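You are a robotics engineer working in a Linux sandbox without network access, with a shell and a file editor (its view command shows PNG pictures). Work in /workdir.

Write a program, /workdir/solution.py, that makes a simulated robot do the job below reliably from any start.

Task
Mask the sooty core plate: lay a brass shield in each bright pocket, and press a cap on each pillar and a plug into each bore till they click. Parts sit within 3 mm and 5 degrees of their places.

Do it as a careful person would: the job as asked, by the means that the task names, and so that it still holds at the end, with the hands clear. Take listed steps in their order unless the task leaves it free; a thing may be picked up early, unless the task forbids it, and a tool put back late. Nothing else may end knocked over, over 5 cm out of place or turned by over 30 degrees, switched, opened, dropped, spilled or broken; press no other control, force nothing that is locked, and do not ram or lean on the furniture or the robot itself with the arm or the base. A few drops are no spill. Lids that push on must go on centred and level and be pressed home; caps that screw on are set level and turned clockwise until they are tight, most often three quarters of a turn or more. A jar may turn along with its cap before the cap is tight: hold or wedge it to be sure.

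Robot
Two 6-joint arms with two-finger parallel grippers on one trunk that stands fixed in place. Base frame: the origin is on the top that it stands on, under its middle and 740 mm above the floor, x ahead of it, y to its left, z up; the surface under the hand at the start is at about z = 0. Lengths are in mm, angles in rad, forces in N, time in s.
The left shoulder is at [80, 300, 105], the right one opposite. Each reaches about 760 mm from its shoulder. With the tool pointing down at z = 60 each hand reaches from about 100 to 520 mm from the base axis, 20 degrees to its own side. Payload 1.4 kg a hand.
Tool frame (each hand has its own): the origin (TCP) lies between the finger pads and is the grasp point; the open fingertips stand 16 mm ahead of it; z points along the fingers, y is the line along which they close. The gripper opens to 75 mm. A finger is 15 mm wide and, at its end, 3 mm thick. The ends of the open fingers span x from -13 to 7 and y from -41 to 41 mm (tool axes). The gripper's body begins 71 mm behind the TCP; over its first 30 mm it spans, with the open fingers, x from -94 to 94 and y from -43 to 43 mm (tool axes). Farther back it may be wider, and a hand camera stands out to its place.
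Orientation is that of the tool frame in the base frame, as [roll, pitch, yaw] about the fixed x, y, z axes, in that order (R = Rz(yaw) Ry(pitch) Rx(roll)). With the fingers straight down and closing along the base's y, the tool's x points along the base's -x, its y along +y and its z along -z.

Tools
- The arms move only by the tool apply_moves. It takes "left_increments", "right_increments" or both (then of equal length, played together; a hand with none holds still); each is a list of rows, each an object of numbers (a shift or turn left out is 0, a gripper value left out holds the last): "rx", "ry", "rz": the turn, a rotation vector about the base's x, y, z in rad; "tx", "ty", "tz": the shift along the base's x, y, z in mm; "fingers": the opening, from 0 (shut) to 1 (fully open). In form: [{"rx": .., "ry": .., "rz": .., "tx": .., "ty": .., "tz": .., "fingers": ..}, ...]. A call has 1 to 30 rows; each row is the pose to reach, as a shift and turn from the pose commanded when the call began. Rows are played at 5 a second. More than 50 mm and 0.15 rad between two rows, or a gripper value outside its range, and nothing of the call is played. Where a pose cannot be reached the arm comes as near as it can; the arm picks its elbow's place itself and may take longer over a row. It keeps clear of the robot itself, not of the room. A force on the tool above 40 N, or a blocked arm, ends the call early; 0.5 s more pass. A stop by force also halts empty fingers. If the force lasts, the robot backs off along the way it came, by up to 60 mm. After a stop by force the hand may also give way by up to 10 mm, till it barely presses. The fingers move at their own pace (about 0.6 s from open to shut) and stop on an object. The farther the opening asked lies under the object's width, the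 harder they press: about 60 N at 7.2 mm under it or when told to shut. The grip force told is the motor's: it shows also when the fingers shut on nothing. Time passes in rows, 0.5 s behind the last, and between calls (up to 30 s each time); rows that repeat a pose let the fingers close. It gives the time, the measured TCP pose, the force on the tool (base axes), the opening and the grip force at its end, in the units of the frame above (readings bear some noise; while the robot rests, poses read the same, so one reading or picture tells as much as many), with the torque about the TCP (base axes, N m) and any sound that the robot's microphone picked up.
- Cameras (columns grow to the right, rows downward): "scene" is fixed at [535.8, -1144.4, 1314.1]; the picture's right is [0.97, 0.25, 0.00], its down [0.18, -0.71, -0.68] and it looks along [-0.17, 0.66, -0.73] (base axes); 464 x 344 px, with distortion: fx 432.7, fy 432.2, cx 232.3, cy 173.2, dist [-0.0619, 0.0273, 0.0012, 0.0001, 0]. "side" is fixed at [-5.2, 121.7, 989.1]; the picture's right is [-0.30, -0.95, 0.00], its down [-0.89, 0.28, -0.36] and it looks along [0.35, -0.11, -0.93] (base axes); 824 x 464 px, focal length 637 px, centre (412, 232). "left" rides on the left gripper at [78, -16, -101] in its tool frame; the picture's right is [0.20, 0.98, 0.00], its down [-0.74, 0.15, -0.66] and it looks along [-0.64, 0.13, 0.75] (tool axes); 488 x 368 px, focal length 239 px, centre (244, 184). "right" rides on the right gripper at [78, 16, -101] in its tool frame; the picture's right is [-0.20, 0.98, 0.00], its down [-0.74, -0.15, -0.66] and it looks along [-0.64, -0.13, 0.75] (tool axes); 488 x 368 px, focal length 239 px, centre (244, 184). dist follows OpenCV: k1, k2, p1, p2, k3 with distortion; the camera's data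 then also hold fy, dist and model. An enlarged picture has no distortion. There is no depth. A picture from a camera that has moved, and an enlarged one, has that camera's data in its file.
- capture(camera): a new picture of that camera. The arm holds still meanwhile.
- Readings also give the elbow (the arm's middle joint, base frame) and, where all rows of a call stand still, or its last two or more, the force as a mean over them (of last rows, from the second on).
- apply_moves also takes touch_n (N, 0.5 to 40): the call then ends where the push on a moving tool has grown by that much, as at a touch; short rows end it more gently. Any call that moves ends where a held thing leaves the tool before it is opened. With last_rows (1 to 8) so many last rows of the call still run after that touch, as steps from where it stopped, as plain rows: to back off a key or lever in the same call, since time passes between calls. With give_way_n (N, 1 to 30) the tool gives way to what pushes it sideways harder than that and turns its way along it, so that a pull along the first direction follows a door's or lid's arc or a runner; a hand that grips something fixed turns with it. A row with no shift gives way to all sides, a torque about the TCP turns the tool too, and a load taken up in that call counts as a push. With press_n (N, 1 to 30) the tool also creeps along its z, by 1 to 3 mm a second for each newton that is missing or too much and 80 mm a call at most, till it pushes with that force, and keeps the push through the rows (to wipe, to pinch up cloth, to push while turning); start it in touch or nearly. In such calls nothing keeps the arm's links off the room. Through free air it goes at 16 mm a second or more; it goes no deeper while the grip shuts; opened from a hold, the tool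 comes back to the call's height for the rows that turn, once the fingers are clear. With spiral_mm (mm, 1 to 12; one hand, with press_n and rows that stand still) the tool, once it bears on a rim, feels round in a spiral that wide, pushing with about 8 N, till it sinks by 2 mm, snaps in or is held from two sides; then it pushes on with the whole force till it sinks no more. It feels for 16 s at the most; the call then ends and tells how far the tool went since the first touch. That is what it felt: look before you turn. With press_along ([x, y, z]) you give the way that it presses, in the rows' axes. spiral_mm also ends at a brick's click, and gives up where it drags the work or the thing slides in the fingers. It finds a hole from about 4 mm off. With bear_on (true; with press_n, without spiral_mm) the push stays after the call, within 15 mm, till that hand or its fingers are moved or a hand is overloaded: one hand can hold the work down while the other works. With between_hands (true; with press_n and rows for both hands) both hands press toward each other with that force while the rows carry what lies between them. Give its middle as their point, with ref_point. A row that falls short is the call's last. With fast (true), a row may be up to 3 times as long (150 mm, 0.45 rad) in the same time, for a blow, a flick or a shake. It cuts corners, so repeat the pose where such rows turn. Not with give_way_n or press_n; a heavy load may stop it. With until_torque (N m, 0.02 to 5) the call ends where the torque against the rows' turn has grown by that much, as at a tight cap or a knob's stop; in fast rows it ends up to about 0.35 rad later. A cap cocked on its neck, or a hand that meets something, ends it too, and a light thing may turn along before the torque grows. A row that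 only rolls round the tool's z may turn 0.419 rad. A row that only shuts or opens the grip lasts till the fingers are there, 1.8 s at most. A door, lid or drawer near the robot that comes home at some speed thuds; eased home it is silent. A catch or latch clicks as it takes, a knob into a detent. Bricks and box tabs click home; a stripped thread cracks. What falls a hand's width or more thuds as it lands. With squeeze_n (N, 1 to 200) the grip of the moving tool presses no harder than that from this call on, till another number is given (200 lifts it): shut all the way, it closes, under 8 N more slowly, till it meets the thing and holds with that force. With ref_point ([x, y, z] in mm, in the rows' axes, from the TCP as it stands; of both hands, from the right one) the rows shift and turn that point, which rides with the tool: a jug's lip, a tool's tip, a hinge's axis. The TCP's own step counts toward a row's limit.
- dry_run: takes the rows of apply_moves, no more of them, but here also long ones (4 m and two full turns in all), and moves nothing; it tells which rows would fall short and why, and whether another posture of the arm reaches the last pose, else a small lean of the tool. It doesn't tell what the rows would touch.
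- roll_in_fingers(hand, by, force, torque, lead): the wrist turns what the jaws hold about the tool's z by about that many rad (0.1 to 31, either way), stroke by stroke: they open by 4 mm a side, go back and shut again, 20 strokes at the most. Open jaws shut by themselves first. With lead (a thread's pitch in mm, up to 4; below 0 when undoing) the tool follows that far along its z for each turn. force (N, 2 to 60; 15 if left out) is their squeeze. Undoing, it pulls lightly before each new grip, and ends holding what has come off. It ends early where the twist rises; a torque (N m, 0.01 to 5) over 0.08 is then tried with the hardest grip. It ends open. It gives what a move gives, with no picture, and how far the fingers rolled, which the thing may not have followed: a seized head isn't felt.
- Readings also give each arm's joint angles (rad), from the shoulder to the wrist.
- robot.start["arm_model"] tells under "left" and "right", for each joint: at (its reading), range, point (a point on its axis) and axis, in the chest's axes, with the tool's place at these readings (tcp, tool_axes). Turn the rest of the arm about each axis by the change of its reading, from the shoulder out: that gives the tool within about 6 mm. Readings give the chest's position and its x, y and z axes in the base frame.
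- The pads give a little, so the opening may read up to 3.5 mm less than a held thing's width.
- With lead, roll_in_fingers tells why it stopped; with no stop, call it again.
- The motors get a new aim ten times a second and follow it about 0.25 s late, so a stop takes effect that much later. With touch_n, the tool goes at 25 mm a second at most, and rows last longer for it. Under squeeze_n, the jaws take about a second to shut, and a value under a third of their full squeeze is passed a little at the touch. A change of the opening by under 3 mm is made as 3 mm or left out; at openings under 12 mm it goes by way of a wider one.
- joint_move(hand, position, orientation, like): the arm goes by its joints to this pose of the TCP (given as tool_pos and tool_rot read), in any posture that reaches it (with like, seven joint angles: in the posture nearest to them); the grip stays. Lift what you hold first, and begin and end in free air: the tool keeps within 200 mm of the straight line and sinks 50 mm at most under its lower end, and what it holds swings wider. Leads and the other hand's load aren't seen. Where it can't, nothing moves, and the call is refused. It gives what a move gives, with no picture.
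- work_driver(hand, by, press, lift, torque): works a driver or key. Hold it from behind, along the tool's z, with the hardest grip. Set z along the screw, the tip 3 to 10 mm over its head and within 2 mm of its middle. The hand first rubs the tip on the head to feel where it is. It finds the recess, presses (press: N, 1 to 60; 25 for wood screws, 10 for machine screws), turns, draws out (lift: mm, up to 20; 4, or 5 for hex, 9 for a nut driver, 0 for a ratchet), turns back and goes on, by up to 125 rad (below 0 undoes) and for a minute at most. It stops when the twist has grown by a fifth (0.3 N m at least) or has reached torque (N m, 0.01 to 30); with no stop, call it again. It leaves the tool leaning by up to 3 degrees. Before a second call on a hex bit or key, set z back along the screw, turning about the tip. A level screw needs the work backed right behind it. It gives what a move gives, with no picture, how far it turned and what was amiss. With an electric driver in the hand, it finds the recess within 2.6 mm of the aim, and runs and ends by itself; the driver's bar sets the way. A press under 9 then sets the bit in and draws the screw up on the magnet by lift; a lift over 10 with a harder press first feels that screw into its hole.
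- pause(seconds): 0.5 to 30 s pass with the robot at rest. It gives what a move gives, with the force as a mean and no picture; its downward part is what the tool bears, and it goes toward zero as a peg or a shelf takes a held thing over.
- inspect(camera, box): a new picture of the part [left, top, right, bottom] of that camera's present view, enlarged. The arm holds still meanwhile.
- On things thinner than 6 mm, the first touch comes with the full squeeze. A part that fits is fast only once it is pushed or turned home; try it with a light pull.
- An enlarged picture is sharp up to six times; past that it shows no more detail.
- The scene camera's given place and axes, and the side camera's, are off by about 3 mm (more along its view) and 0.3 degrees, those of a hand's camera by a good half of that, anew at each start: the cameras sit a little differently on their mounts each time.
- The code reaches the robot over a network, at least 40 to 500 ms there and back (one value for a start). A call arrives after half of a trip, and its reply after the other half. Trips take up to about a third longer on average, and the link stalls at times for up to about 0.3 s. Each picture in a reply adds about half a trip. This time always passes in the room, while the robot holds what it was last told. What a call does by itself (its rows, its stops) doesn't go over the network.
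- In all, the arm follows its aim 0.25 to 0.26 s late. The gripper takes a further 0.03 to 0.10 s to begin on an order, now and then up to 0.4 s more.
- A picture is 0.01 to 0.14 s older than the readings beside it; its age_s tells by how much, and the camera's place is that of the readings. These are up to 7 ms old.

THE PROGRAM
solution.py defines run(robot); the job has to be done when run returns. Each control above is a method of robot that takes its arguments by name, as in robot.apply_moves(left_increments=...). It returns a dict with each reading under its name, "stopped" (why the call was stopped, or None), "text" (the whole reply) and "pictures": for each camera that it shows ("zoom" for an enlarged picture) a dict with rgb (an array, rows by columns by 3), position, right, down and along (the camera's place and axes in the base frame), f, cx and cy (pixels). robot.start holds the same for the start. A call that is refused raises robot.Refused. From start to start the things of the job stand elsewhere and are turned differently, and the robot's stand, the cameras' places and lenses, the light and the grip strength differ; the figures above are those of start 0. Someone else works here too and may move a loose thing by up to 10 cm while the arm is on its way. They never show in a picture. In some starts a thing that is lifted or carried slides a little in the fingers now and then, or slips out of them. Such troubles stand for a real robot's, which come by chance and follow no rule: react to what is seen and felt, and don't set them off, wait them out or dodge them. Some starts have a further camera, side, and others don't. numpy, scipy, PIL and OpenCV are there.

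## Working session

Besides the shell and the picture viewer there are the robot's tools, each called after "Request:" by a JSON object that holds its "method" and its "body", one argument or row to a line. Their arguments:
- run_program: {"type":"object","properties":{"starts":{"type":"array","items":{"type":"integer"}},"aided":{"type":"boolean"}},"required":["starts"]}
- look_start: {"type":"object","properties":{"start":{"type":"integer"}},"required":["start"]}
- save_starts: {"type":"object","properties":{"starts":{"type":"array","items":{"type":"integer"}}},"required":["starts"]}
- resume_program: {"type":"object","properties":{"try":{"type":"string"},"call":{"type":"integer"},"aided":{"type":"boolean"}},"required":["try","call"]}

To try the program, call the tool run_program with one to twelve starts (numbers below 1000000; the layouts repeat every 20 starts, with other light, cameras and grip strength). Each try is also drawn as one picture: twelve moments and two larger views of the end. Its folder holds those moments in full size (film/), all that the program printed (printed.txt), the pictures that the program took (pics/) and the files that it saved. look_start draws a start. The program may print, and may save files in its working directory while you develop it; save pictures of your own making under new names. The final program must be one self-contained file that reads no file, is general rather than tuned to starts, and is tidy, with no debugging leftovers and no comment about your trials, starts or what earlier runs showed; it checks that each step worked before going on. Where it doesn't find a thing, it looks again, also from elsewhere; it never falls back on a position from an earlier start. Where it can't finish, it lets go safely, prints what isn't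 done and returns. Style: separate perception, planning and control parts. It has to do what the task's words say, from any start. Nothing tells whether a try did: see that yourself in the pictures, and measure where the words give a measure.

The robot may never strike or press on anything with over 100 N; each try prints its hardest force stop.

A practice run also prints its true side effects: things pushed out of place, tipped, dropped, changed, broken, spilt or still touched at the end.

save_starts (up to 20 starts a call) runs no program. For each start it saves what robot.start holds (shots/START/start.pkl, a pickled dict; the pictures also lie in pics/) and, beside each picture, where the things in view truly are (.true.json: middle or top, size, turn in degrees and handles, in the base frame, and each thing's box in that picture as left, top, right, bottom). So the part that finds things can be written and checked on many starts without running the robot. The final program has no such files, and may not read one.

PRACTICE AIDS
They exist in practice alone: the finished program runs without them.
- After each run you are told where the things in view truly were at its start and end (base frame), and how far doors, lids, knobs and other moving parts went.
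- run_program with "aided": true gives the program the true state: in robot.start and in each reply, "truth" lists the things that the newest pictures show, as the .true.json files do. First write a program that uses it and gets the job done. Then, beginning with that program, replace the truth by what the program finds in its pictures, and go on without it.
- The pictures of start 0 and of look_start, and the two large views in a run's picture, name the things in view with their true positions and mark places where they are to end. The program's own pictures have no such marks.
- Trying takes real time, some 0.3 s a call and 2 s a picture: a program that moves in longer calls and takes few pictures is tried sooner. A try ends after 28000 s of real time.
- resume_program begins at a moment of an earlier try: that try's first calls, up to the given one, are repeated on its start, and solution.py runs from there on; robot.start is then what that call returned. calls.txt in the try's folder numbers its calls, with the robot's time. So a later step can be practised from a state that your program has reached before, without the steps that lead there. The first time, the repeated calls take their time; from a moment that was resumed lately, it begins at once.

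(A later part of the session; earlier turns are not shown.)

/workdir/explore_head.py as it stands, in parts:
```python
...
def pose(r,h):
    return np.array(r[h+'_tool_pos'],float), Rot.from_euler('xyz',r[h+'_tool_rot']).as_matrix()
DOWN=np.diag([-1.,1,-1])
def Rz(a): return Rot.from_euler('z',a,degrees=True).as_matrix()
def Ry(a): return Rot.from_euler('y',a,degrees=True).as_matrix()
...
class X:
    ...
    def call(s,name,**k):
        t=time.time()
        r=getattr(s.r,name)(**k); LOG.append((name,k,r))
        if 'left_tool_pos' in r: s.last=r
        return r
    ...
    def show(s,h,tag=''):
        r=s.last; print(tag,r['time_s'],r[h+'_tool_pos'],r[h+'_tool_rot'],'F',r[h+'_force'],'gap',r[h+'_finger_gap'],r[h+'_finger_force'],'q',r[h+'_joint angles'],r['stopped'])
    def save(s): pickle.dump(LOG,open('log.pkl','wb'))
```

```bash
cd /workdir; ls runs/002_start0 runs/002_start0/pics | head -60 | tr '\n' ' '; cat runs/002_start0/printed.txt | grep -v '^right_\|^chest' | cut -c1-900 | head -90; head -12 runs/002_start0/calls.txt | cut -c1-200
```

```text
runs/002_start0: calls.txt film film.png log.pkl pics printed.txt solution.py  runs/002_start0/pics: 000_left.json 000_left.png 000_right.json 000_right.png 000_scene.json 000_scene.png 000_side.json 000_side.png 005_left.json 005_left.png 006_zoom.json 006_zoom.png 007_zoom.json 007_zoom.png 008_zoom.json 008_zoom.png 009_zoom.json 009_zoom.png 010_zoom.json 010_zoom.png 011_zoom.json 011_zoom.png time_s: 1.0
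left_tool_pos: [396.1, 293.8, 152.5]
left_tool_rot: [-3.128, 0.0, 3.141]
left_force: [-3.0, -0.7, -1.0]
left_ft_torque: [-0.01, -0.09, -0.02]
left_finger_gap: 74.9
left_finger_force: 0.0
left_joint angles: [0.01, 0.44, 0.0, 1.176, 1.524, 1.557, 0.01]
left_elbow: [191.9, 299.1, 344.0]
left hand out of reach, approached as far as the arm can: row 2 (row 2: joint 4 at its end (1 is at the shoulder); short by 22.0 mm and 0.0 rad)
left joints allow a turn about the tool's z of: [2.094, -2.094]
dict_keys(['stopped', 'text', 'time_s', 'left_tool_pos', 'left_tool_rot', 'left_force', 'left_ft_torque', 'left_finger_gap', 'left_finger_force', 'left_joint angles', 'left_elbow', 'left hand out of reach, approached as far as the arm can', 'right_tool_pos', 'right_tool_rot', 'right_force', 'right_ft_torque', 'right_finger_gap', 'right_finger_force', 'right_joint angles', 'right_elbow', "left joints allow a turn about the tool's z of", 'chest position', 'chest axes', 'truth', 'pictures']) dict_keys([])
{'stopped': None, 'text': 'left hand would fall short: row 1 (row 1: joint 4 at its end (1 is at the shoulder); short by 491.0 mm and 0.0 rad; no clear posture reaches the last pose from here)', 'left hand would fall short': 'row 1 (row 1: joint 4 at its end (1 is at the shoulder); short by 491.0 mm and 0.0 rad; no clear posture reaches the last pose from here)', 'truth': [{'name': 'oblong shield', 'centre': [420.0, -321.0, 25.0], 'size': [32.0, 50.0, 25.0], 'yaw': 122.0, 'tilt': 0, 'foot_top_z': [12.0, 37.0]}, {'name': 'round shield', 'centre': [277.0, 240.0, 25.0], 'size': [40.0, 40.0, 25.0], 'yaw': -65.0, 'tilt': 0, 'foot_top_z': [12.0, 37.0]}, {'name': 'pillar cap', 'centre': [433.0, 209.0, 24.0], 'size': [24.0, 24.0, 33.0], 'yaw': -169.0, 'tilt': 90, 'foot_top_z': [12.0, 36.0]}, {'name':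 'pillar cap', 'centre': [496.0, 55.0, 24.0], 'size': [24.0, 24.0, 33.0], 'yaw': -74.0, 'tilt': 9
 2.8 [393.9, 183.5, 146.5] [-3.126, 0.007, 2.856] F [-2.4, 1.1, -1.7] gap 74.9 0.0 q [0.325, 0.51, 0.0, 1.096, 1.529, 1.555, 0.038] None
 3.8 [394.8, 157.3, 143.3] [-3.126, 0.015, 2.791] F [-7.1, 2.0, -3.6] gap 74.9 0.0 q [0.391, 0.55, 0.0, 1.045, 1.531, 1.557, 0.04] None
taken dict_keys(['stopped', 'text', 'taken', 'truth', 'pictures']) dict_keys(['left'])
2.00 times; it has an f, cx and cy of its own dict_keys(['stopped', 'text', '2.00 times; it has an f, cx and cy of its own', 'truth', 'pictures']) {'position': array([316.4, 170.9, 243.3]), 'right': array([ 0.1465,  0.9891, -0.0166]), 'down': array([ 0.7388, -0.0982,  0.6668]), 'along': array([ 0.6578, -0.1099, -0.7451]), 'f': 477.7, 'cx': 488.0, 'cy': 368.0, 'age_s': 0.088, 'rgb': (368, 488, 3)}
{'position': array([316.4, 170.9, 243.3]), 'right': array([ 0.1465,  0.9891, -0.0165]), 'down': array([ 0.7387, -0.0982,  0.6669]), 'along': array([ 0.6579, -0.1099, -0.745 ]), 'f': 238.9, 'cx': 244.0, 'cy': 184.0, 'age_s': 0.107, 'rgb': (368, 488, 3)}
{'position': array([316.4, 170.9, 243.3]), 'right': array([ 0.1465,  0.9891, -0.0165]), 'down': array([ 0.7387, -0.0982,  0.6669]), 'along': array([ 0.658 , -0.1099, -0.745 ]), 'f': 1465.0, 'cx': 329.9, 'cy': 821.9, 'age_s': 0.083, 'rgb': (368, 488, 3)}
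{'position': array([316.4, 170.9, 243.3]), 'right': array([ 0.1465,  0.9891, -0.0165]), 'down': array([ 0.7387, -0.0982,  0.6669]), 'along': array([ 0.658 , -0.1099, -0.7449]), 'f': 238.9, 'cx': 244.0, 'cy': 184.0, 'age_s': 0.096, 'rgb': (368, 488, 3)}
1 6.0 [395.3, 156.8, 143.4] [-3.128, 0.017, 2.789] F [-2.3, 1.0, -1.0] gap 74.9 0.1 q [0.393, 0.55, 0.0, 1.044, 1.531, 1.559, 0.04] None
1 6.9 [395.6, 157.3, 143.0] [-3.128, 0.015, 2.791] F [-4.1, 1.5, -2.4] gap 74.9 0.0 q [0.391, 0.552, 0.0, 1.042, 1.531, 1.557, 0.04] None
1 7.7 [396.9, 157.2, 143.0] [-3.128, 0.017, 2.791] F [-3.3, 2.1, -1.5] gap 74.9 0.0 q [0.391, 0.555, 0.0, 1.038, 1.531, 1.557, 0.04] None
1 8.6 [398.7, 157.1, 142.5] [-3.127, 0.021, 2.793] F [-0.6, 0.0, 0.2] gap 74.9 0.0 q [0.387, 0.56, 0.0, 1.03, 1.529, 1.557, 0.04] None
1 9.4 [399.5, 156.9, 142.5] [-3.127, 0.021, 2.793] F [-3.0, 1.3, -2.8] gap 74.9 0.2 q [0.389, 0.564, 0.0, 1.025, 1.531, 1.559, 0.04] None
1 10.3 [401.1, 156.4, 142.2] [-3.128, 0.023, 2.792] F [-3.2, 0.5, -1.6] gap 74.9 0.0 q [0.389, 0.571, 0.0, 1.016, 1.532, 1.559, 0.04] None
1 11.1 [401.4, 156.3, 142.2] [-3.128, 0.024, 2.792] F [-1.9, 1.7, -1.3] gap 74.9 0.0 q [0.387, 0.571, 0.0, 1.016, 1.531, 1.559, 0.04] None
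1 11.9 [401.5, 156.6, 142.1] [-3.128, 0.024, 2.789] F [-3.8, 1.2, -0.8] gap 74.9 0.0 q [0.387, 0.571, 0.0, 1.016, 1.531, 1.559, 0.035] None
-1 12.8 [401.6, 156.5, 142.2] [-3.128, 0.024, 2.789] F [-1.0, -0.3, 1.0] gap 74.9 0.1 q [0.387, 0.571, 0.0, 1.016, 1.531, 1.559, 0.035] None
-1 13.7 [401.5, 156.5, 142.3] [-3.128, 0.024, 2.789] F [0.4, -1.0, 1.0] gap 74.9 0.0 q [0.387, 0.569, 0.0, 1.018, 1.531, 1.559, 0.035] None
-1 14.5 [398.5, 157.7, 139.7] [-3.13, 0.009, 2.789] F [-3.8, 1.0, -2.5] gap 74.9 0.1 q [0.387, 0.569, 0.0, 1.03, 1.532, 1.559, 0.035] None
-1 15.4 [398.9, 157.4, 139.9] [-3.128, 0.012, 2.787] F [0.5, -0.1, 0.8] gap 74.9 0.1 q [0.389, 0.569, 0.0, 1.03, 1.531, 1.559, 0.035] None
-1 16.2 [398.3, 156.8, 139.7] [-3.128, 0.01, 2.787] F [0.9, 0.4, 0.3] gap 74.9 0.0 q [0.391, 0.569, 0.0, 1.03, 1.531, 1.559, 0.035] None
-1 17.0 [398.3, 156.8, 139.7] [-3.128, 0.01, 2.787] F [0.4, -0.8, 1.1] gap 74.9 0.1 q [0.391, 0.569, 0.0, 1.03, 1.531, 1.559, 0.035] None
-1 17.9 [398.1, 156.6, 139.8] [-3.128, 0.01, 2.786] F [2.9, -1.2, 1.6] gap 74.9 0.2 q [0.391, 0.569, 0.0, 1.031, 1.531, 1.559, 0.035] None
-1 18.7 [397.7, 157.2, 139.2] [-3.129, 0.007, 2.787] F [3.1, -1.5, 1.9] gap 74.9 0.0 q [0.389, 0.567, 0.0, 1.035, 1.531, 1.559, 0.035] None
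-1 19.6 [396.0, 157.3, 138.0] [-3.129, 0.0, 2.786] F [3.2, -0.3, 2.4] gap 74.9 0.0 q [0.393, 0.567, 0.0, 1.044, 1.531, 1.559, 0.035] None
-1 20.4 [394.1, 157.6, 137.7] [-3.129, -0.002, 2.786] F [3.0, -1.3, 1.5] gap 74.9 0.1 q [0.393, 0.56, 0.0, 1.052, 1.531, 1.559, 0.037] None
2 21.2 [393.9, 157.8, 137.7] [-3.129, -0.005, 2.786] F [1.5, 0.2, 0.9] gap 74.9 0.1 q [0.393, 0.562, 0.0, 1.052, 1.532, 1.559, 0.035] None
2 22.2 [393.8, 157.5, 138.2] [-3.129, -0.002, 2.784] F [2.1, -1.2, 0.8] gap 74.9 0.0 q [0.393, 0.56, 0.0, 1.052, 1.531, 1.559, 0.037] None
2 23.1 [393.7, 157.6, 138.2] [-3.129, -0.004, 2.784] F [2.1, -0.5, 0.9] gap 74.9 0.1 q [0.393, 0.56, 0.0, 1.052, 1.532, 1.559, 0.035] None
2 23.9 [393.5, 157.9, 141.3] [-3.129, 0.009, 2.784] F [6.3, -1.6, 2.6] gap 74.9 0.0 q [0.393, 0.548, 0.0, 1.056, 1.529, 1.56, 0.035] None
2 24.7 [393.3, 157.9, 142.1] [-3.129, 0.009, 2.784] F [2.7, -1.1, 1.6] gap 74.9 0.0 q [0.393, 0.546, 0.0, 1.056, 1.529, 1.559, 0.035] None
2 25.6 [393.1, 158.0, 142.4] [-3.129, 0.009, 2.784] F [-0.9, 0.8, -0.9] gap 74.9 0.1 q [0.393, 0.546, 0.0, 1.056, 1.531, 1.559, 0.037] None
-2 26.4 [393.4, 158.0, 142.4] [-3.129, 0.009, 2.784] F [0.0, -0.5, 0.2] gap 74.9 0.1 q [0.393, 0.546, 0.0, 1.056, 1.529, 1.559, 0.035] None
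-2 27.3 [393.4, 158.0, 142.4] [-3.129, 0.01, 2.784] F [2.1, -0.9, 0.7] gap 74.9 0.1 q [0.393, 0.546, 0.0, 1.056, 1.529, 1.559, 0.035] None
-2 28.1 [393.3, 158.8, 141.5] [-3.128, 0.007, 2.786] F [-1.1, -0.2, -0.5] gap 74.9 0.2 q [0.391, 0.546, 0.0, 1.059, 1.529, 1.557, 0.035] None
-2 29.0 [392.5, 158.2, 139.7] [-3.129, 0.004, 2.784] F [3.0, 0.4, 1.5] gap 74.9 0.0 q [0.393, 0.546, 0.0, 1.068, 1.524, 1.559, 0.035] None
-2 29.8 [392.7, 158.4, 138.7] [-3.129, 0.004, 2.784] F [3.0, -0.6, 2.0] gap 74.9 0.0 q [0.393, 0.546, 0.0, 1.073, 1.518, 1.559, 0.035] None
-2 30.6 [392.6, 158.2, 135.6] [-3.129, 0.002, 2.784] F [3.5, -1.2, 0.7] gap 74.9 0.0 q [0.393, 0.545, 0.0, 1.086, 1.508, 1.559, 0.035] None
-2 31.5 [393.0, 158.1, 133.6] [-3.129, 0.002, 2.784] F [3.2, -1.9, 1.4] gap 74.9 0.1 q [0.393, 0.545, 0.0, 1.094, 1.499, 1.559, 0.035] None
-2 32.3 [393.4, 158.0, 131.4] [-3.129, 0.002, 2.784] F [4.1, -1.5, 1.7] gap 74.9 0.1 q [0.393, 0.545, 0.0, 1.103, 1.491, 1.559, 0.035] None
time_s: 34.0
left_tool_pos: [393.3, 158.0, 131.5]
left_tool_rot: [-3.129, 0.002, 2.784]
left_force: [2.7, -0.8, 1.1]
left_mean force: [2.92, -1.03, 1.22]
left_ft_torque: [-0.03, 0.05, 0.03]
left_finger_gap: 74.9
left_finger_force: 0.0
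left_joint angles: [0.393, 0.545, 0.0, 1.103, 1.492, 1.559, 0.035]
left_elbow: [205.0, 240.0, 330.9]
1 1.0 s apply_moves
2 1.1 s dry_run
3 2.8 s apply_moves
4 3.8 s apply_moves
5 3.9 s capture
6 4.1 s inspect
7 4.4 s inspect
8 4.5 s inspect
9 4.8 s inspect
10 5.0 s inspect
11 5.1 s inspect
12 6.0 s apply_moves
```

```bash
cd /workdir; cat > kin0.py <<'E'
import numpy as np,pickle
from scipy.spatial.transform import Rotation as Rot
np.set_printoptions(precision=3,suppress=True,linewidth=160)
def fk(m,q,zero=False):
    R=np.eye(3); t=np.zeros(3); pts=[];axs=[]
    for i in range(7):
        a=np.array(m['axis'][i]); p=np.array(m['point'][i])
        pts.append(R@p+t); axs.append(R@a)
        if np.linalg.norm(a)==0: continue
        Ri=Rot.from_rotvec(a/np.linalg.norm(a)*(q[i]-m['at'][i])).as_matrix()
        t=t+R@(p-Ri@p); R=R@Ri
    if zero: return np.array(pts),np.array(axs),R@np.array(m['tcp'])+t, R@np.array(m['tool_axes']).T
    return R@np.array(m['tcp'])+t, R@np.array(m['tool_axes']).T
if __name__=='__main__':
  for s in [0,1,5]:
    d=pickle.load(open(f'shots/{s}/start.pkl','rb'))
    for h in ['left','right']:
        m=d['arm_model'][h]
        o=fk(m,[0,0,0,np.pi/2,0,np.pi/2,0],True)
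        print(s,h,d['chest position']); 
        if s==0: print(o[0]);print(o[1])
        print(o[0][-1],o[2],o[3].ravel())
        # camera in tool
        R=Rot.from_euler('xyz',d[h+'_tool_rot']).as_matrix(); p=d['pictures'][h]
        print('cam',R.T@(p['position']-d[h+'_tool_pos']),R.T@p['right'],R.T@p['down'],R.T@p['along'])
  L=pickle.load(open('runs/002_start0/log.pkl','rb')); m=L[0][2]['arm_model']['left']
  for n,k,r in L[::6]:
    if 'left_tool_pos' in r:
        p,R=fk(m,r['left_joint angles']); print(p+r['chest position']-r['left_tool_pos'],Rot.from_matrix(R.T@Rot.from_euler('xyz',r['left_tool_rot']).as_matrix()).as_rotvec())
E
python3 kin0.py
```

```text
0 left [-0.2, 0.1, 104.9]
[[ 60.    300.    -40.9  ]
 [ 80.001 299.971   0.   ]
 [ 80.001 299.971   0.   ]
 [ 80.05  299.934 264.034]
 [324.997 299.988 324.038]
 [399.06  300.017 363.569]
 [434.306 300.022 324.062]]
[[ 0.  0. -1.]
 [ 0.  1.  0.]
 [ 0.  0.  0.]
 [ 0.  1.  0.]
 [ 0.  1.  0.]
 [ 0. -0.  1.]
 [-1.  0.  0.]]
[434.306 300.022 324.062] [565.323 299.969 280.036] [-0.  0.  1.  0.  1. -0. -1.  0. -0.]
cam [  77.14   -15.349 -100.81 ] [0.205 0.979 0.   ] [-0.738  0.155 -0.657] [-0.643  0.134  0.754]
0 right [-0.2, 0.1, 104.9]
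[[  60.    -300.     -40.9  ]
 [  80.001 -299.968    0.   ]
 [  80.001 -299.968    0.   ]
 [  79.975 -299.927  264.051]
 [ 324.999 -300.035  324.028]
 [ 398.982 -300.059  363.509]
 [ 434.315 -300.049  324.067]]
[[ 0.  0.  1.]
 [ 0.  1.  0.]
 [ 0.  0.  0.]
 [ 0.  1. -0.]
 [ 0.  1. -0.]
 [ 0. -0. -1.]
 [ 1. -0.  0.]]
[ 434.315 -300.049  324.067] [ 565.334 -300.047  280.046] [ 0.  0.  1. -0.  1. -0. -1.  0.  0.]
cam [  77.94    16.163 -100.385] [-0.203  0.979 -0.001] [-0.739 -0.154 -0.657] [-0.643 -0.132  0.754]
1 left [0.0, -0.0, 105.0]
[434.288 300.021 323.986] [565.271 300.074 280.004] [-0. -0.  1. -0.  1.  0. -1. -0. -0.]
cam [  77.33   -16.649 -100.89 ] [ 0.202  0.979 -0.002] [-0.738  0.152 -0.658] [-0.644  0.134  0.753]
1 right [0.0, -0.0, 105.0]
[ 434.285 -299.994  323.925] [ 565.301 -299.945  279.913] [-0. -0.  1. -0.  1.  0. -1. -0. -0.]
cam [  77.637   16.046 -100.233] [-0.202  0.979 -0.001] [-0.737 -0.153 -0.658] [-0.645 -0.132  0.753]
5 left [0.1, -0.1, 105.0]
[434.264 300.002 324.077] [565.255 299.975 280.076] [ 0.  0.  1.  0.  1. -0. -1. -0.  0.]
cam [  78.575  -16.792 -100.892] [ 0.202  0.979 -0.   ] [-0.739  0.153 -0.656] [-0.642  0.133  0.755]
5 right [0.1, -0.1, 105.0]
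[ 434.33  -300.017  324.074] [ 565.342 -299.987  280.026] [-0.  0.  1. -0.  1. -0. -1. -0. -0.]
cam [  77.519   16.144 -100.303] [-0.203  0.979  0.001] [-0.738 -0.153 -0.657] [-0.643 -0.135  0.754]
[-0.233  0.241 -0.146] [-0.     0.    -0.001]
[-0.36   0.308 -0.115] [ 0.001 -0.001 -0.   ]
[-0.054  0.557 -0.415] [ 0.001 -0.001  0.003]
[ 0.066 -0.079 -0.11 ] [ 0.001  0.001 -0.002]
[-0.106  0.021 -0.134] [ 0.001  0.    -0.003]
[-0.157  0.049 -0.295] [ 0.     0.001 -0.001]
[ 0.111  0.004 -0.224] [ 0.001  0.001 -0.001]
```

```bash
cd /workdir; python3 -c "
import cv2,numpy as np
ims=[cv2.imread(f'runs/002_start0/pics/{n}.png') for n in ['005_left','006_zoom','007_zoom','008_zoom','010_zoom','011_zoom']]
cv2.imwrite('v/a.png',np.vstack([np.hstack(ims[:3]),np.hstack(ims[3:])]))"
```

```text
(no output)
```

View /workdir/v/a.png

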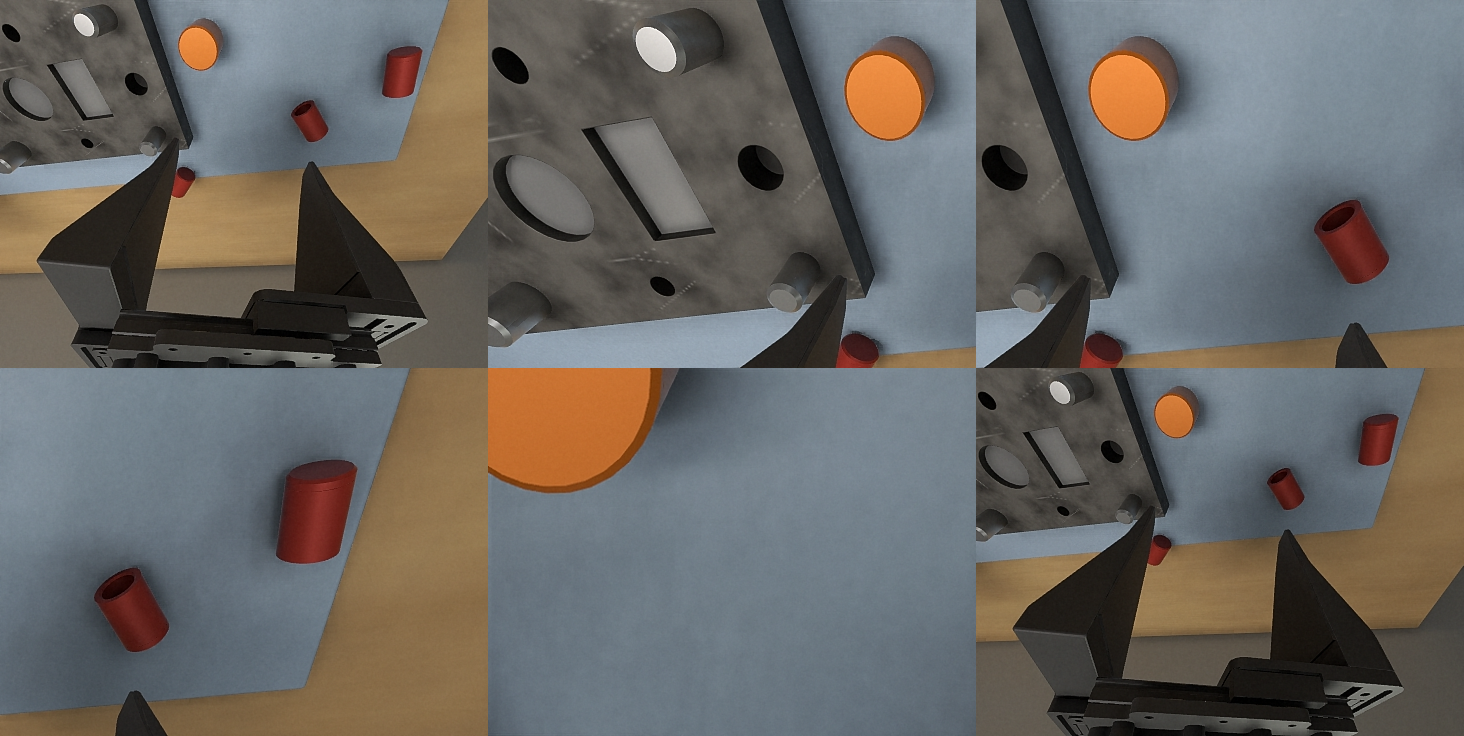

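```bash
cd /workdir; cat > kin1.py <<'E'
import numpy as np
from explore_head import Rz,Ry,Rx,DOWN
LO=np.array([-2.583,-1.536,0.035,-1.536,0.035,-2.059]);HI=np.array([3.019,2.059,3.054,1.536,3.107,2.059])
def rot(ax,a):
    c,s=np.cos(a),np.sin(a)
    return np.array({'z':[[c,-s,0],[s,c,0],[0,0,1]],'y':[[c,0,s],[0,1,0],[-s,0,c]],'x':[[1,0,0],[0,c,-s],[0,s,c]]}[ax])
T0=np.array([[0,0,1.],[0,1,0],[-1,0,0]])
def fk(h,q):
    s=1 if h=='left' else -1
    R=rot('z',-s*q[0]); p=np.array([60,300*s,105.])+R@[20,0,0]
    R=R@rot('y',q[1]); p=p+R@[0,0,264]
    R=R@rot('y',q[2]-np.pi/2); p=p+R@[245,0,60]
    R=R@rot('y',q[3]); p=p+R@[74,0,0]
    R=R@rot('z',s*(q[4]-np.pi/2))@rot('x',-s*q[5])
    return p+R@[166.3,0,-44],R@T0
def ik(h,p,R):
    s=1 if h=='left' else -1
    W=p-166.3*R[:,2]-44*R[:,0]-[60,300*s,105.]
    a=np.arctan2(W[1],W[0]); L=rot('z',-a)@R; z=L[:,2]
    q5=np.arcsin(z[1]); pit=np.arctan2(-z[2],z[0])
    M=(rot('y',pit)@rot('z',q5)).T@L@T0.T; q6=np.arctan2(M[2,1],M[1,1])
    r=np.hypot(W[0],W[1])-20-74*np.cos(pit); hh=W[2]+74*np.sin(pit)
    D=np.hypot(r,hh); l1=264; l2=np.hypot(245,60)
    c=(D*D+l1*l1-l2*l2)/(2*D*l1)
    if abs(c)>1: return None
    q2=np.arctan2(r,hh)-np.arccos(c)
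    f=np.arctan2(-(hh-l1*np.cos(q2)),r-l1*np.sin(q2))+np.arctan2(60,245)
    return np.array([-s*a,q2,f-q2+np.pi/2,pit-f,s*q5+np.pi/2,-s*q6])
def margin(q): return -9 if q is None else min((q-LO).min(),(HI-q).min())
def ori(yaw,tilt): return Rz(yaw)@Ry(-tilt)@DOWN   # tilt>0: fingers point toward yaw dir, camera low
if __name__=='__main__':
    np.set_printoptions(precision=3,suppress=True,linewidth=200)
    for h,q in [('left',[0.393, 0.545, 1.103, 1.492, 1.259, 0.35]),('right',[0.393, 0.545, 1.103, 1.492, 1.259, 0.35])]:
        import kin0,pickle
        m=pickle.load(open('shots/0/start.pkl','rb'))['arm_model'][h]
        p,R=fk(h,q); p2,R2=kin0.fk(m,q[:2]+[0]+q[2:]); print(p-p2,abs(R-R2).max(),ik(h,p,R))
    for z in [25,60,100,140]:
      for tilt in [-60,-45,-30,0,15,30,45]:
        out=[]
        for r in [150,200,250,300,350,400,450,500,550,600]:
            ok=[y for y in range(0,181,5) if margin(ik('left',np.array([60+r,300,z]),ori(y,tilt)))>0.04]
            out.append(f'{r}:'+(f'{ok[0]}-{ok[-1]}' if ok else '-').ljust(8))
        print(z,str(tilt).rjust(3),' '.join(out))
E
python3 kin1.py
```

```text
[ -0.015   0.022 105.004] 0.00011441215856285158 [0.393 0.545 1.103 1.492 1.259 0.35 ]
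[ -0.055  -0.008 104.988] 9.25536103375535e-05 [0.393 0.545 1.103 1.492 1.259 0.35 ]
25 -60 150:40-155   200:60-145   250:75-140   300:80-135   350:85-130   400:90-125   450:95-120   500:100-120  550:110-120  600:115-115 
25 -45 150:0-155    200:25-150   250:50-140   300:65-135   350:75-130   400:80-125   450:90-125   500:100-125  550:110-120  600:120-120 
25 -30 150:0-160    200:0-145    250:0-135    300:35-130   350:55-130   400:70-125   450:85-125   500:95-125   550:110-120  600:-       
25   0 150:0-130    200:0-125    250:0-120    300:0-120    350:0-120    400:0-120    450:0-120    500:90-120   550:-        600:-       
25  15 150:0-110    200:0-110    250:0-110    300:0-110    350:0-110    400:0-110    450:0-110    500:0-90     550:-        600:-       
25  30 150:0-95     200:0-100    250:0-100    300:0-100    350:0-105    400:0-105    450:0-100    500:0-85     550:0-60     600:-       
25  45 150:0-75     200:0-80     250:0-85     300:0-90     350:0-95     400:0-95     450:0-90     500:0-80     550:0-70     600:0-50    
60 -60 150:65-160   200:75-150   250:80-140   300:85-135   350:90-130   400:95-125   450:100-120  500:105-120  550:110-120  600:115-115 
60 -45 150:30-170   200:55-150   250:65-140   300:75-135   350:80-130   400:85-125   450:95-125   500:100-125  550:110-120  600:120-120 
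60 -30 150:0-160    200:0-145    250:30-135   300:50-130   350:65-130   400:80-125   450:90-125   500:100-125  550:115-120  600:-       
60   0 150:0-130    200:0-125    250:0-120    300:0-120    350:0-120    400:0-120    450:45-120   500:115-120  550:-        600:-       
60  15 150:0-110    200:0-110    250:0-110    300:0-110    350:0-110    400:0-110    450:0-110    500:0-65     550:-        600:-       
60  30 150:0-95     200:0-100    250:0-100    300:0-100    350:0-105    400:0-105    450:0-95     500:0-75     550:0-50     600:-       
60  45 150:0-75     200:0-80     250:0-85     300:0-90     350:0-95     400:0-95     450:0-85     500:0-80     550:0-65     600:0-45    
100 -60 150:95-160   200:95-155   250:95-140   300:95-135   350:95-130   400:100-125  450:100-120  500:105-120  550:110-120  600:-       
100 -45 150:80-160   200:80-150   250:80-140   300:85-135   350:90-130   400:95-125   450:100-125  500:105-125  550:115-120  600:-       
100 -30 150:45-160   200:50-145   250:60-135   300:70-130   350:80-130   400:85-125   450:95-125   500:105-125  550:120-120  600:-       
100   0 150:0-130    200:0-125    250:0-120    300:0-120    350:0-120    400:0-120    450:100-120  500:-        550:-        600:-       
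100  15 150:0-110    200:0-110    250:0-110    300:0-110    350:0-110    400:0-110    450:0-80     500:-        550:-        600:-       
100  30 150:0-95     200:0-100    250:0-100    300:0-100    350:0-100    400:0-95     450:0-80     500:0-65     550:0-30     600:-       
100  45 150:0-70     200:0-80     250:0-85     300:0-90     350:0-90     400:0-85     450:0-80     500:0-75     550:0-60     600:0-35    
140 -60 150:-        200:110-155  250:105-140  300:100-135  350:100-130  400:105-125  450:105-120  500:110-120  550:115-120  600:-       
140 -45 150:-        200:100-150  250:95-140   300:95-135   350:95-130   400:100-125  450:105-125  500:110-125  550:115-120  600:-       
140 -30 150:130-160  200:90-145   250:85-135   300:85-130   350:90-130   400:95-125   450:105-125  500:115-125  550:-        600:-       
140   0 150:0-100    200:0-125    250:0-120    300:0-120    350:25-120   400:105-120  450:-        500:-        550:-        600:-       
140  15 150:0-85     200:0-100    250:0-110    300:0-105    350:0-95     400:0-80     450:0-45     500:-        550:-        600:-       
140  30 150:0-70     200:0-85     250:0-90     300:0-90     350:0-85     400:0-80     450:0-70     500:0-55     550:-        600:-       
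140  45 150:0-55     200:0-70     250:0-80     300:0-80     350:0-80     400:0-80     450:0-75     500:0-65     550:0-50     600:0-25    
```

```bash
cd /workdir; python3 - <<'E'
k=open('kin1.py').read()
k=k[k.index('LO='):k.index("if __name__")]
h=open('explore_head.py').read()
h+=k+'''
def qof(r,h): return ik(h,*pose(r,h))
def rows_from(p0,R0,poses,fingers=None):
    rows=[]
    for p,R in poses:
        row=dict(zip(['tx','ty','tz','rx','ry','rz'],map(float,[*(p-p0),*Rot.from_matrix(R@R0.T).as_rotvec()])))
        if fingers is not None: row['fingers']=fingers
        rows.append(row)
    return rows
def jgo(x,h,q1,q0=None,fingers=None,speed=1.0,**k):
    if q0 is None: q0=qof(x.last,h)
    n=1
    while True:
        P=[fk(h,q0+(q1-q0)*i/n) for i in range(n+1)]
        if all(np.linalg.norm(a[0]-b[0])<40*speed and Rot.from_matrix(a[1].T@b[1]).magnitude()<0.13*speed for a,b in zip(P,P[1:])): break
        n+=1
    for i in range(0,n,30):
        r=x.call('apply_moves',**{h+'_increments':rows_from(*P[i],P[i+1:i+31],fingers)},**k)
    return r
def radial(h,p): return np.degrees(np.arctan2(p[1]-(300 if h=='left' else -300),p[0]-60))
def box_at(pic,P,half):
    d=np.array(P)-pic['position']; z=d@pic['along']; u=pic['f']*(d@pic['right'])/z+pic['cx']; v=pic['f']*(d@pic['down'])/z+pic['cy']
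    H,W=pic['rgb'].shape[:2]; hv=max(half*pic['f']/z,H/12); hu=hv*W/H
    u=np.clip(u,hu,W-hu); v=np.clip(v,hv,H-hv)
    return [float(u-hu),float(v-hv),float(u+hu),float(v+hv)]
'''
open('head.py','w').write(h)
E
cat head.py > solution.py; cat >> solution.py <<'E'
def run(robot):
    x=X(robot)
    side=robot.start['pictures']['side']
    for P in [[372,-20,36]]:
        x.call('inspect',camera='side',box=box_at(side,P,80))
    for t in robot.start['truth']:
        if 'cap' in t['name'] or 'plug' in t['name'] or 'shield' in t['name']:
            x.call('inspect',camera='side',box=box_at(side,t['centre'],30))
    # gripper views
    h='left'
    for p,R in [([400,60,230],Rz(-35)@Ry(-90)@DOWN),([400,60,230],Rz(-35)@Ry(-90)@DOWN@Rz(90)),([400,60,230],Rz(-35)@Ry(-90)@DOWN@Rz(-90))]:
        q=ik(h,np.array(p,float),R); print(q,margin(q))
        jgo(x,h,q,fingers=1.0); x.show(h)
        c=np.array(p)-70*R[:,2]
        x.call('inspect',camera='side',box=box_at(side,c,140))
        jgo(x,h,q,fingers=0.0); x.show(h)
        x.call('inspect',camera='side',box=box_at(side,c,140))
        x.call('capture',camera='left')
    x.save()
E
```

```text
(no output)
```

Request:
{"method": "run_program", "body": {
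  "starts": [1],
  "aided": true
}}

```text
start 1: the program ran to its end; ended at 19 s after 26 calls; force stops 0; side effects: none; picture: runs/003_start1/film.png
truly, at the start (base frame, mm): oblong shield middle [256.0, -218.0, 25.0], turned -175.0 degrees; round shield middle [365.0, 201.0, 25.0], turned -112.0 degrees; pillar cap middle [427.0, 223.0, 24.0], turned -63.0 degrees; pillar cap middle [520.0, -106.0, 17.0], turned -2.0 degrees; pillar cap middle [278.0, 175.0, 24.0], turned 99.0 degrees; wide pillar cap middle [495.0, -30.0, 29.0], turned -112.0 degrees; large bore plug middle [469.0, -260.0, 27.0], turned -151.0 degrees; large bore plug middle [361.0, 288.0, 27.0], turned -18.0 degrees; small bore plug middle [484.0, 44.0, 22.0], turned 167.0 degrees; small bore plug middle [268.0, -93.0, 22.0], turned -79.0 degrees; blue t-shirt middle [343.0, -521.0, 46.0], its own corners (two of the hem, then the upper outer ends) [[386.0, -423.0, 2.0], [367.0, -455.0, 2.0], [303.0, -424.0, 31.0], [317.0, -425.0, 4.0]], the middle of its top edge [322.0, -580.0, 79.0], 12% lying open; sooty core plate middle [372.0, -20.0, 39.0], turned -90.0 degrees; blue kit board middle [372.0, -20.0, 11.0], turned -90.0 degrees
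truly, at the end (base frame, mm): oblong shield middle [256.0, -218.0, 25.0], turned -175.0 degrees; round shield middle [365.0, 201.0, 25.0], turned -112.0 degrees; pillar cap middle [427.0, 223.0, 24.0], turned -63.0 degrees; pillar cap middle [520.0, -106.0, 17.0], turned -2.0 degrees; pillar cap middle [278.0, 175.0, 24.0], turned 99.0 degrees; wide pillar cap middle [495.0, -30.0, 29.0], turned -112.0 degrees; large bore plug middle [469.0, -260.0, 27.0], turned -151.0 degrees; large bore plug middle [361.0, 288.0, 27.0], turned -18.0 degrees; small bore plug middle [484.0, 44.0, 22.0], turned 167.0 degrees; small bore plug middle [268.0, -93.0, 22.0], turned -79.0 degrees; sooty core plate middle [372.0, -20.0, 39.0], turned -90.0 degrees; blue kit board middle [372.0, -20.0, 11.0], turned -90.0 degrees; blue t-shirt middle [343.0, -521.0, 46.0], its own corners (two of the hem, then the upper outer ends) [[386.0, -423.0, 2.0], [367.0, -455.0, 2.0], [303.0, -424.0, 31.0], [317.0, -425.0, 4.0]], the middle of its top edge [322.0, -580.0, 79.0], 12% lying open
[ 6.17190451e-01 -3.18904343e-01  2.45967216e+00 -5.69971489e-01
  1.57712154e+00  1.40449812e-18] 0.5943278410801938
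 4.7 [403.2, 62.3, 227.1] [-2.929, 1.557, 2.756] F [2.5, -2.5, 1.1] gap 74.9 0.0 q [0.609, -0.311, 0.0, 2.452, -0.557, 1.581, 0.003] None
 6.2 [399.9, 59.2, 230.8] [3.044, 1.571, 2.431] F [1.7, -0.6, 0.4] gap 0.0 40.7 q [0.62, -0.318, 0.0, 2.457, -0.569, 1.578, 0.0] None
[ 0.79129817 -0.20632589  2.57455463 -0.79743242  1.75122926 -1.57079633] 0.4794453713835134
 9.6 [398.0, 59.5, 234.9] [1.574, 0.007, 0.944] F [0.5, 0.0, 2.1] gap 74.9 0.1 q [0.789, -0.232, 0.0, 2.566, -0.757, 1.735, -1.564] None
 11.0 [399.4, 59.3, 230.4] [1.572, 0.002, 0.96] F [0.9, 0.9, 1.8] gap 0.0 42.2 q [0.796, -0.208, 0.0, 2.573, -0.794, 1.756, -1.569] None
[ 0.44270228 -0.20876812  2.57637638 -0.79681193  1.40263337  1.57079633] 0.47762361944880505
 16.9 [398.5, 58.4, 229.1] [-1.56, 0.023, -2.185] F [-1.4, -0.9, -1.4] gap 74.6 0.0 q [0.449, -0.204, 0.0, 2.585, -0.819, 1.405, 1.55] None
 18.3 [399.8, 60.7, 228.2] [-1.569, -0.004, -2.182] F [-0.6, -0.1, -0.4] gap 0.0 44.8 q [0.44, -0.204, 0.0, 2.585, -0.81, 1.401, 1.574] None
```

```bash
cd /workdir; ls runs/003_start1/pics | grep png | tr '\n' ' '; python3 -c "
import cv2,numpy as np
D='runs/003_start1/pics/'
ims=[cv2.imread(D+f'{n:03d}_zoom.png') for n in [13,15,18,20,23,25]]
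cv2.imwrite('v/a.png',np.vstack([np.hstack(ims[i:i+2]) for i in (0,2,4)]))
ims=[cv2.imread(D+f'{n:03d}_zoom.png') for n in [1]]
cv2.imwrite('v/b.png',cv2.resize(ims[0],None,fx=2,fy=2,interpolation=cv2.INTER_CUBIC))
"
```

```text
000_left.png 000_right.png 000_scene.png 000_side.png 001_zoom.png 002_zoom.png 003_zoom.png 004_zoom.png 005_zoom.png 006_zoom.png 007_zoom.png 008_zoom.png 009_zoom.png 010_zoom.png 011_zoom.png 013_zoom.png 016_zoom.png 017_left.png 019_zoom.png 021_zoom.png 022_left.png 026_zoom.png 028_zoom.png 029_left.png [ WARN:0@0.023] global loadsave.cpp:275 findDecoder imread_('runs/003_start1/pics/015_zoom.png'): can't open/read file: check file path/integrity
[ WARN:0@0.023] global loadsave.cpp:275 findDecoder imread_('runs/003_start1/pics/018_zoom.png'): can't open/read file: check file path/integrity
[ WARN:0@0.023] global loadsave.cpp:275 findDecoder imread_('runs/003_start1/pics/020_zoom.png'): can't open/read file: check file path/integrity
[ WARN:0@0.023] global loadsave.cpp:275 findDecoder imread_('runs/003_start1/pics/023_zoom.png'): can't open/read file: check file path/integrity
[ WARN:0@0.023] global loadsave.cpp:275 findDecoder imread_('runs/003_start1/pics/025_zoom.png'): can't open/read file: check file path/integrity
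Traceback (most recent call last):
  File "<string>", line 5, in <module>
    cv2.imwrite('v/a.png',np.vstack([np.hstack(ims[i:i+2]) for i in (0,2,4)]))
                                     ~~~~~~~~~^^^^^^^^^^^^
ValueError: all the input arrays must have same number of dimensions, but the array at index 0 has 3 dimension(s) and the array at index 1 has 1 dimension(s)
```

View /workdir/v/a.png

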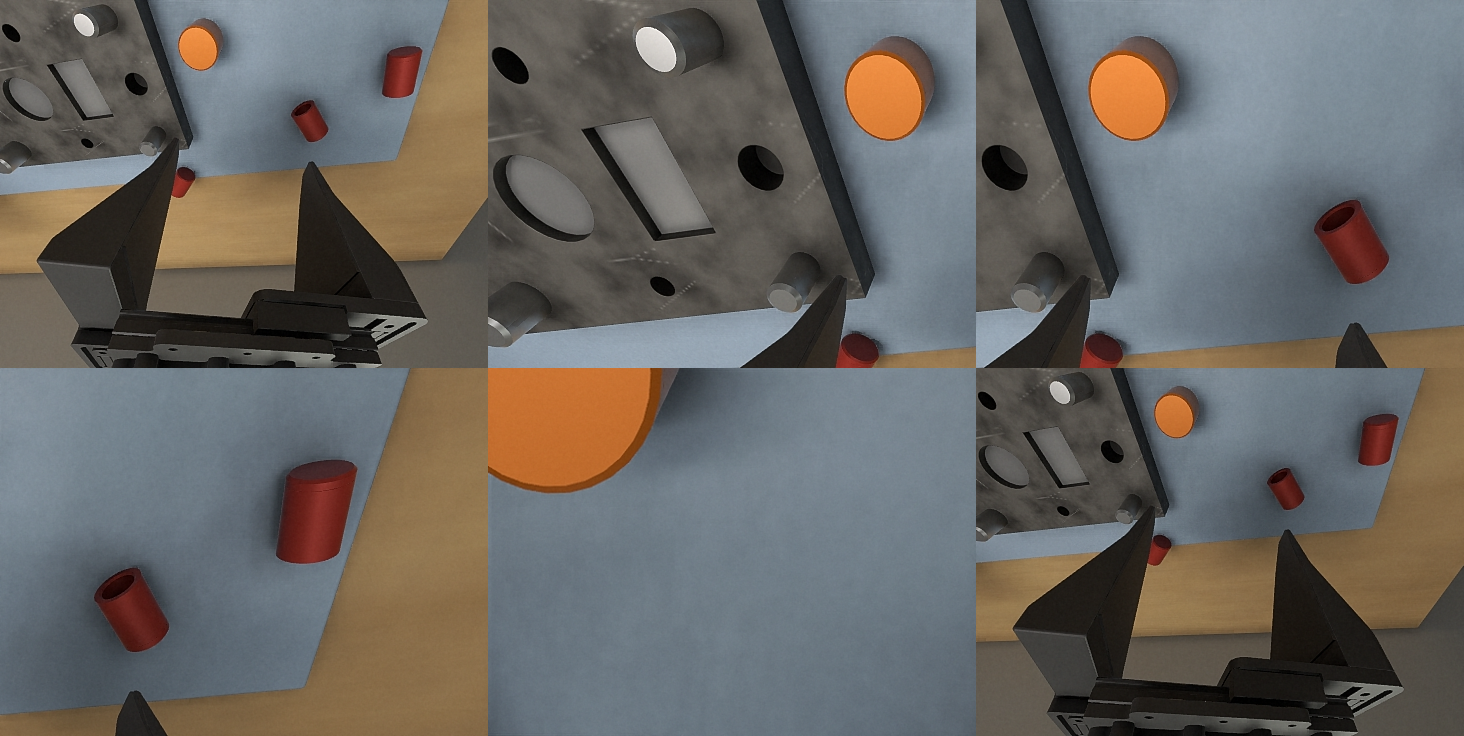

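View /workdir/v/b.png

```text
The path /workdir/v/b.png does not exist. Please provide a valid path.
```

```bash
cd /workdir; cat > mont.py <<'E'
import cv2,numpy as np,sys,glob
def mont(ims,cols,out='v/a.png',scale=1.0):
    ims=[cv2.resize(i,None,fx=scale,fy=scale,interpolation=cv2.INTER_AREA if scale<1 else cv2.INTER_CUBIC) for i in ims]
    H=max(i.shape[0] for i in ims);W=max(i.shape[1] for i in ims)
    ims=[cv2.copyMakeBorder(i,0,H-i.shape[0],0,W-i.shape[1],0) for i in ims]
    while len(ims)%cols: ims.append(ims[0]*0)
    cv2.imwrite(out,np.vstack([np.hstack(ims[i:i+cols]) for i in range(0,len(ims),cols)]))
if __name__=='__main__':
    d=glob.glob(f'runs/{sys.argv[1]}*')[0]; ims=[]
    for n in sys.argv[4:]:
        for f in sorted(glob.glob(f'{d}/pics/{int(n):03d}_*.png')):
            im=cv2.imread(f); cv2.putText(im,n,(3,15),0,0.5,(0,255,255),1); ims.append(im)
    mont(ims,int(sys.argv[2]),scale=float(sys.argv[3]))
E
python3 mont.py 003 1 2 1; cp v/a.png v/b.png; python3 mont.py 003 2 1 13 16 19 21 26 28
```

```text
(no output)
```

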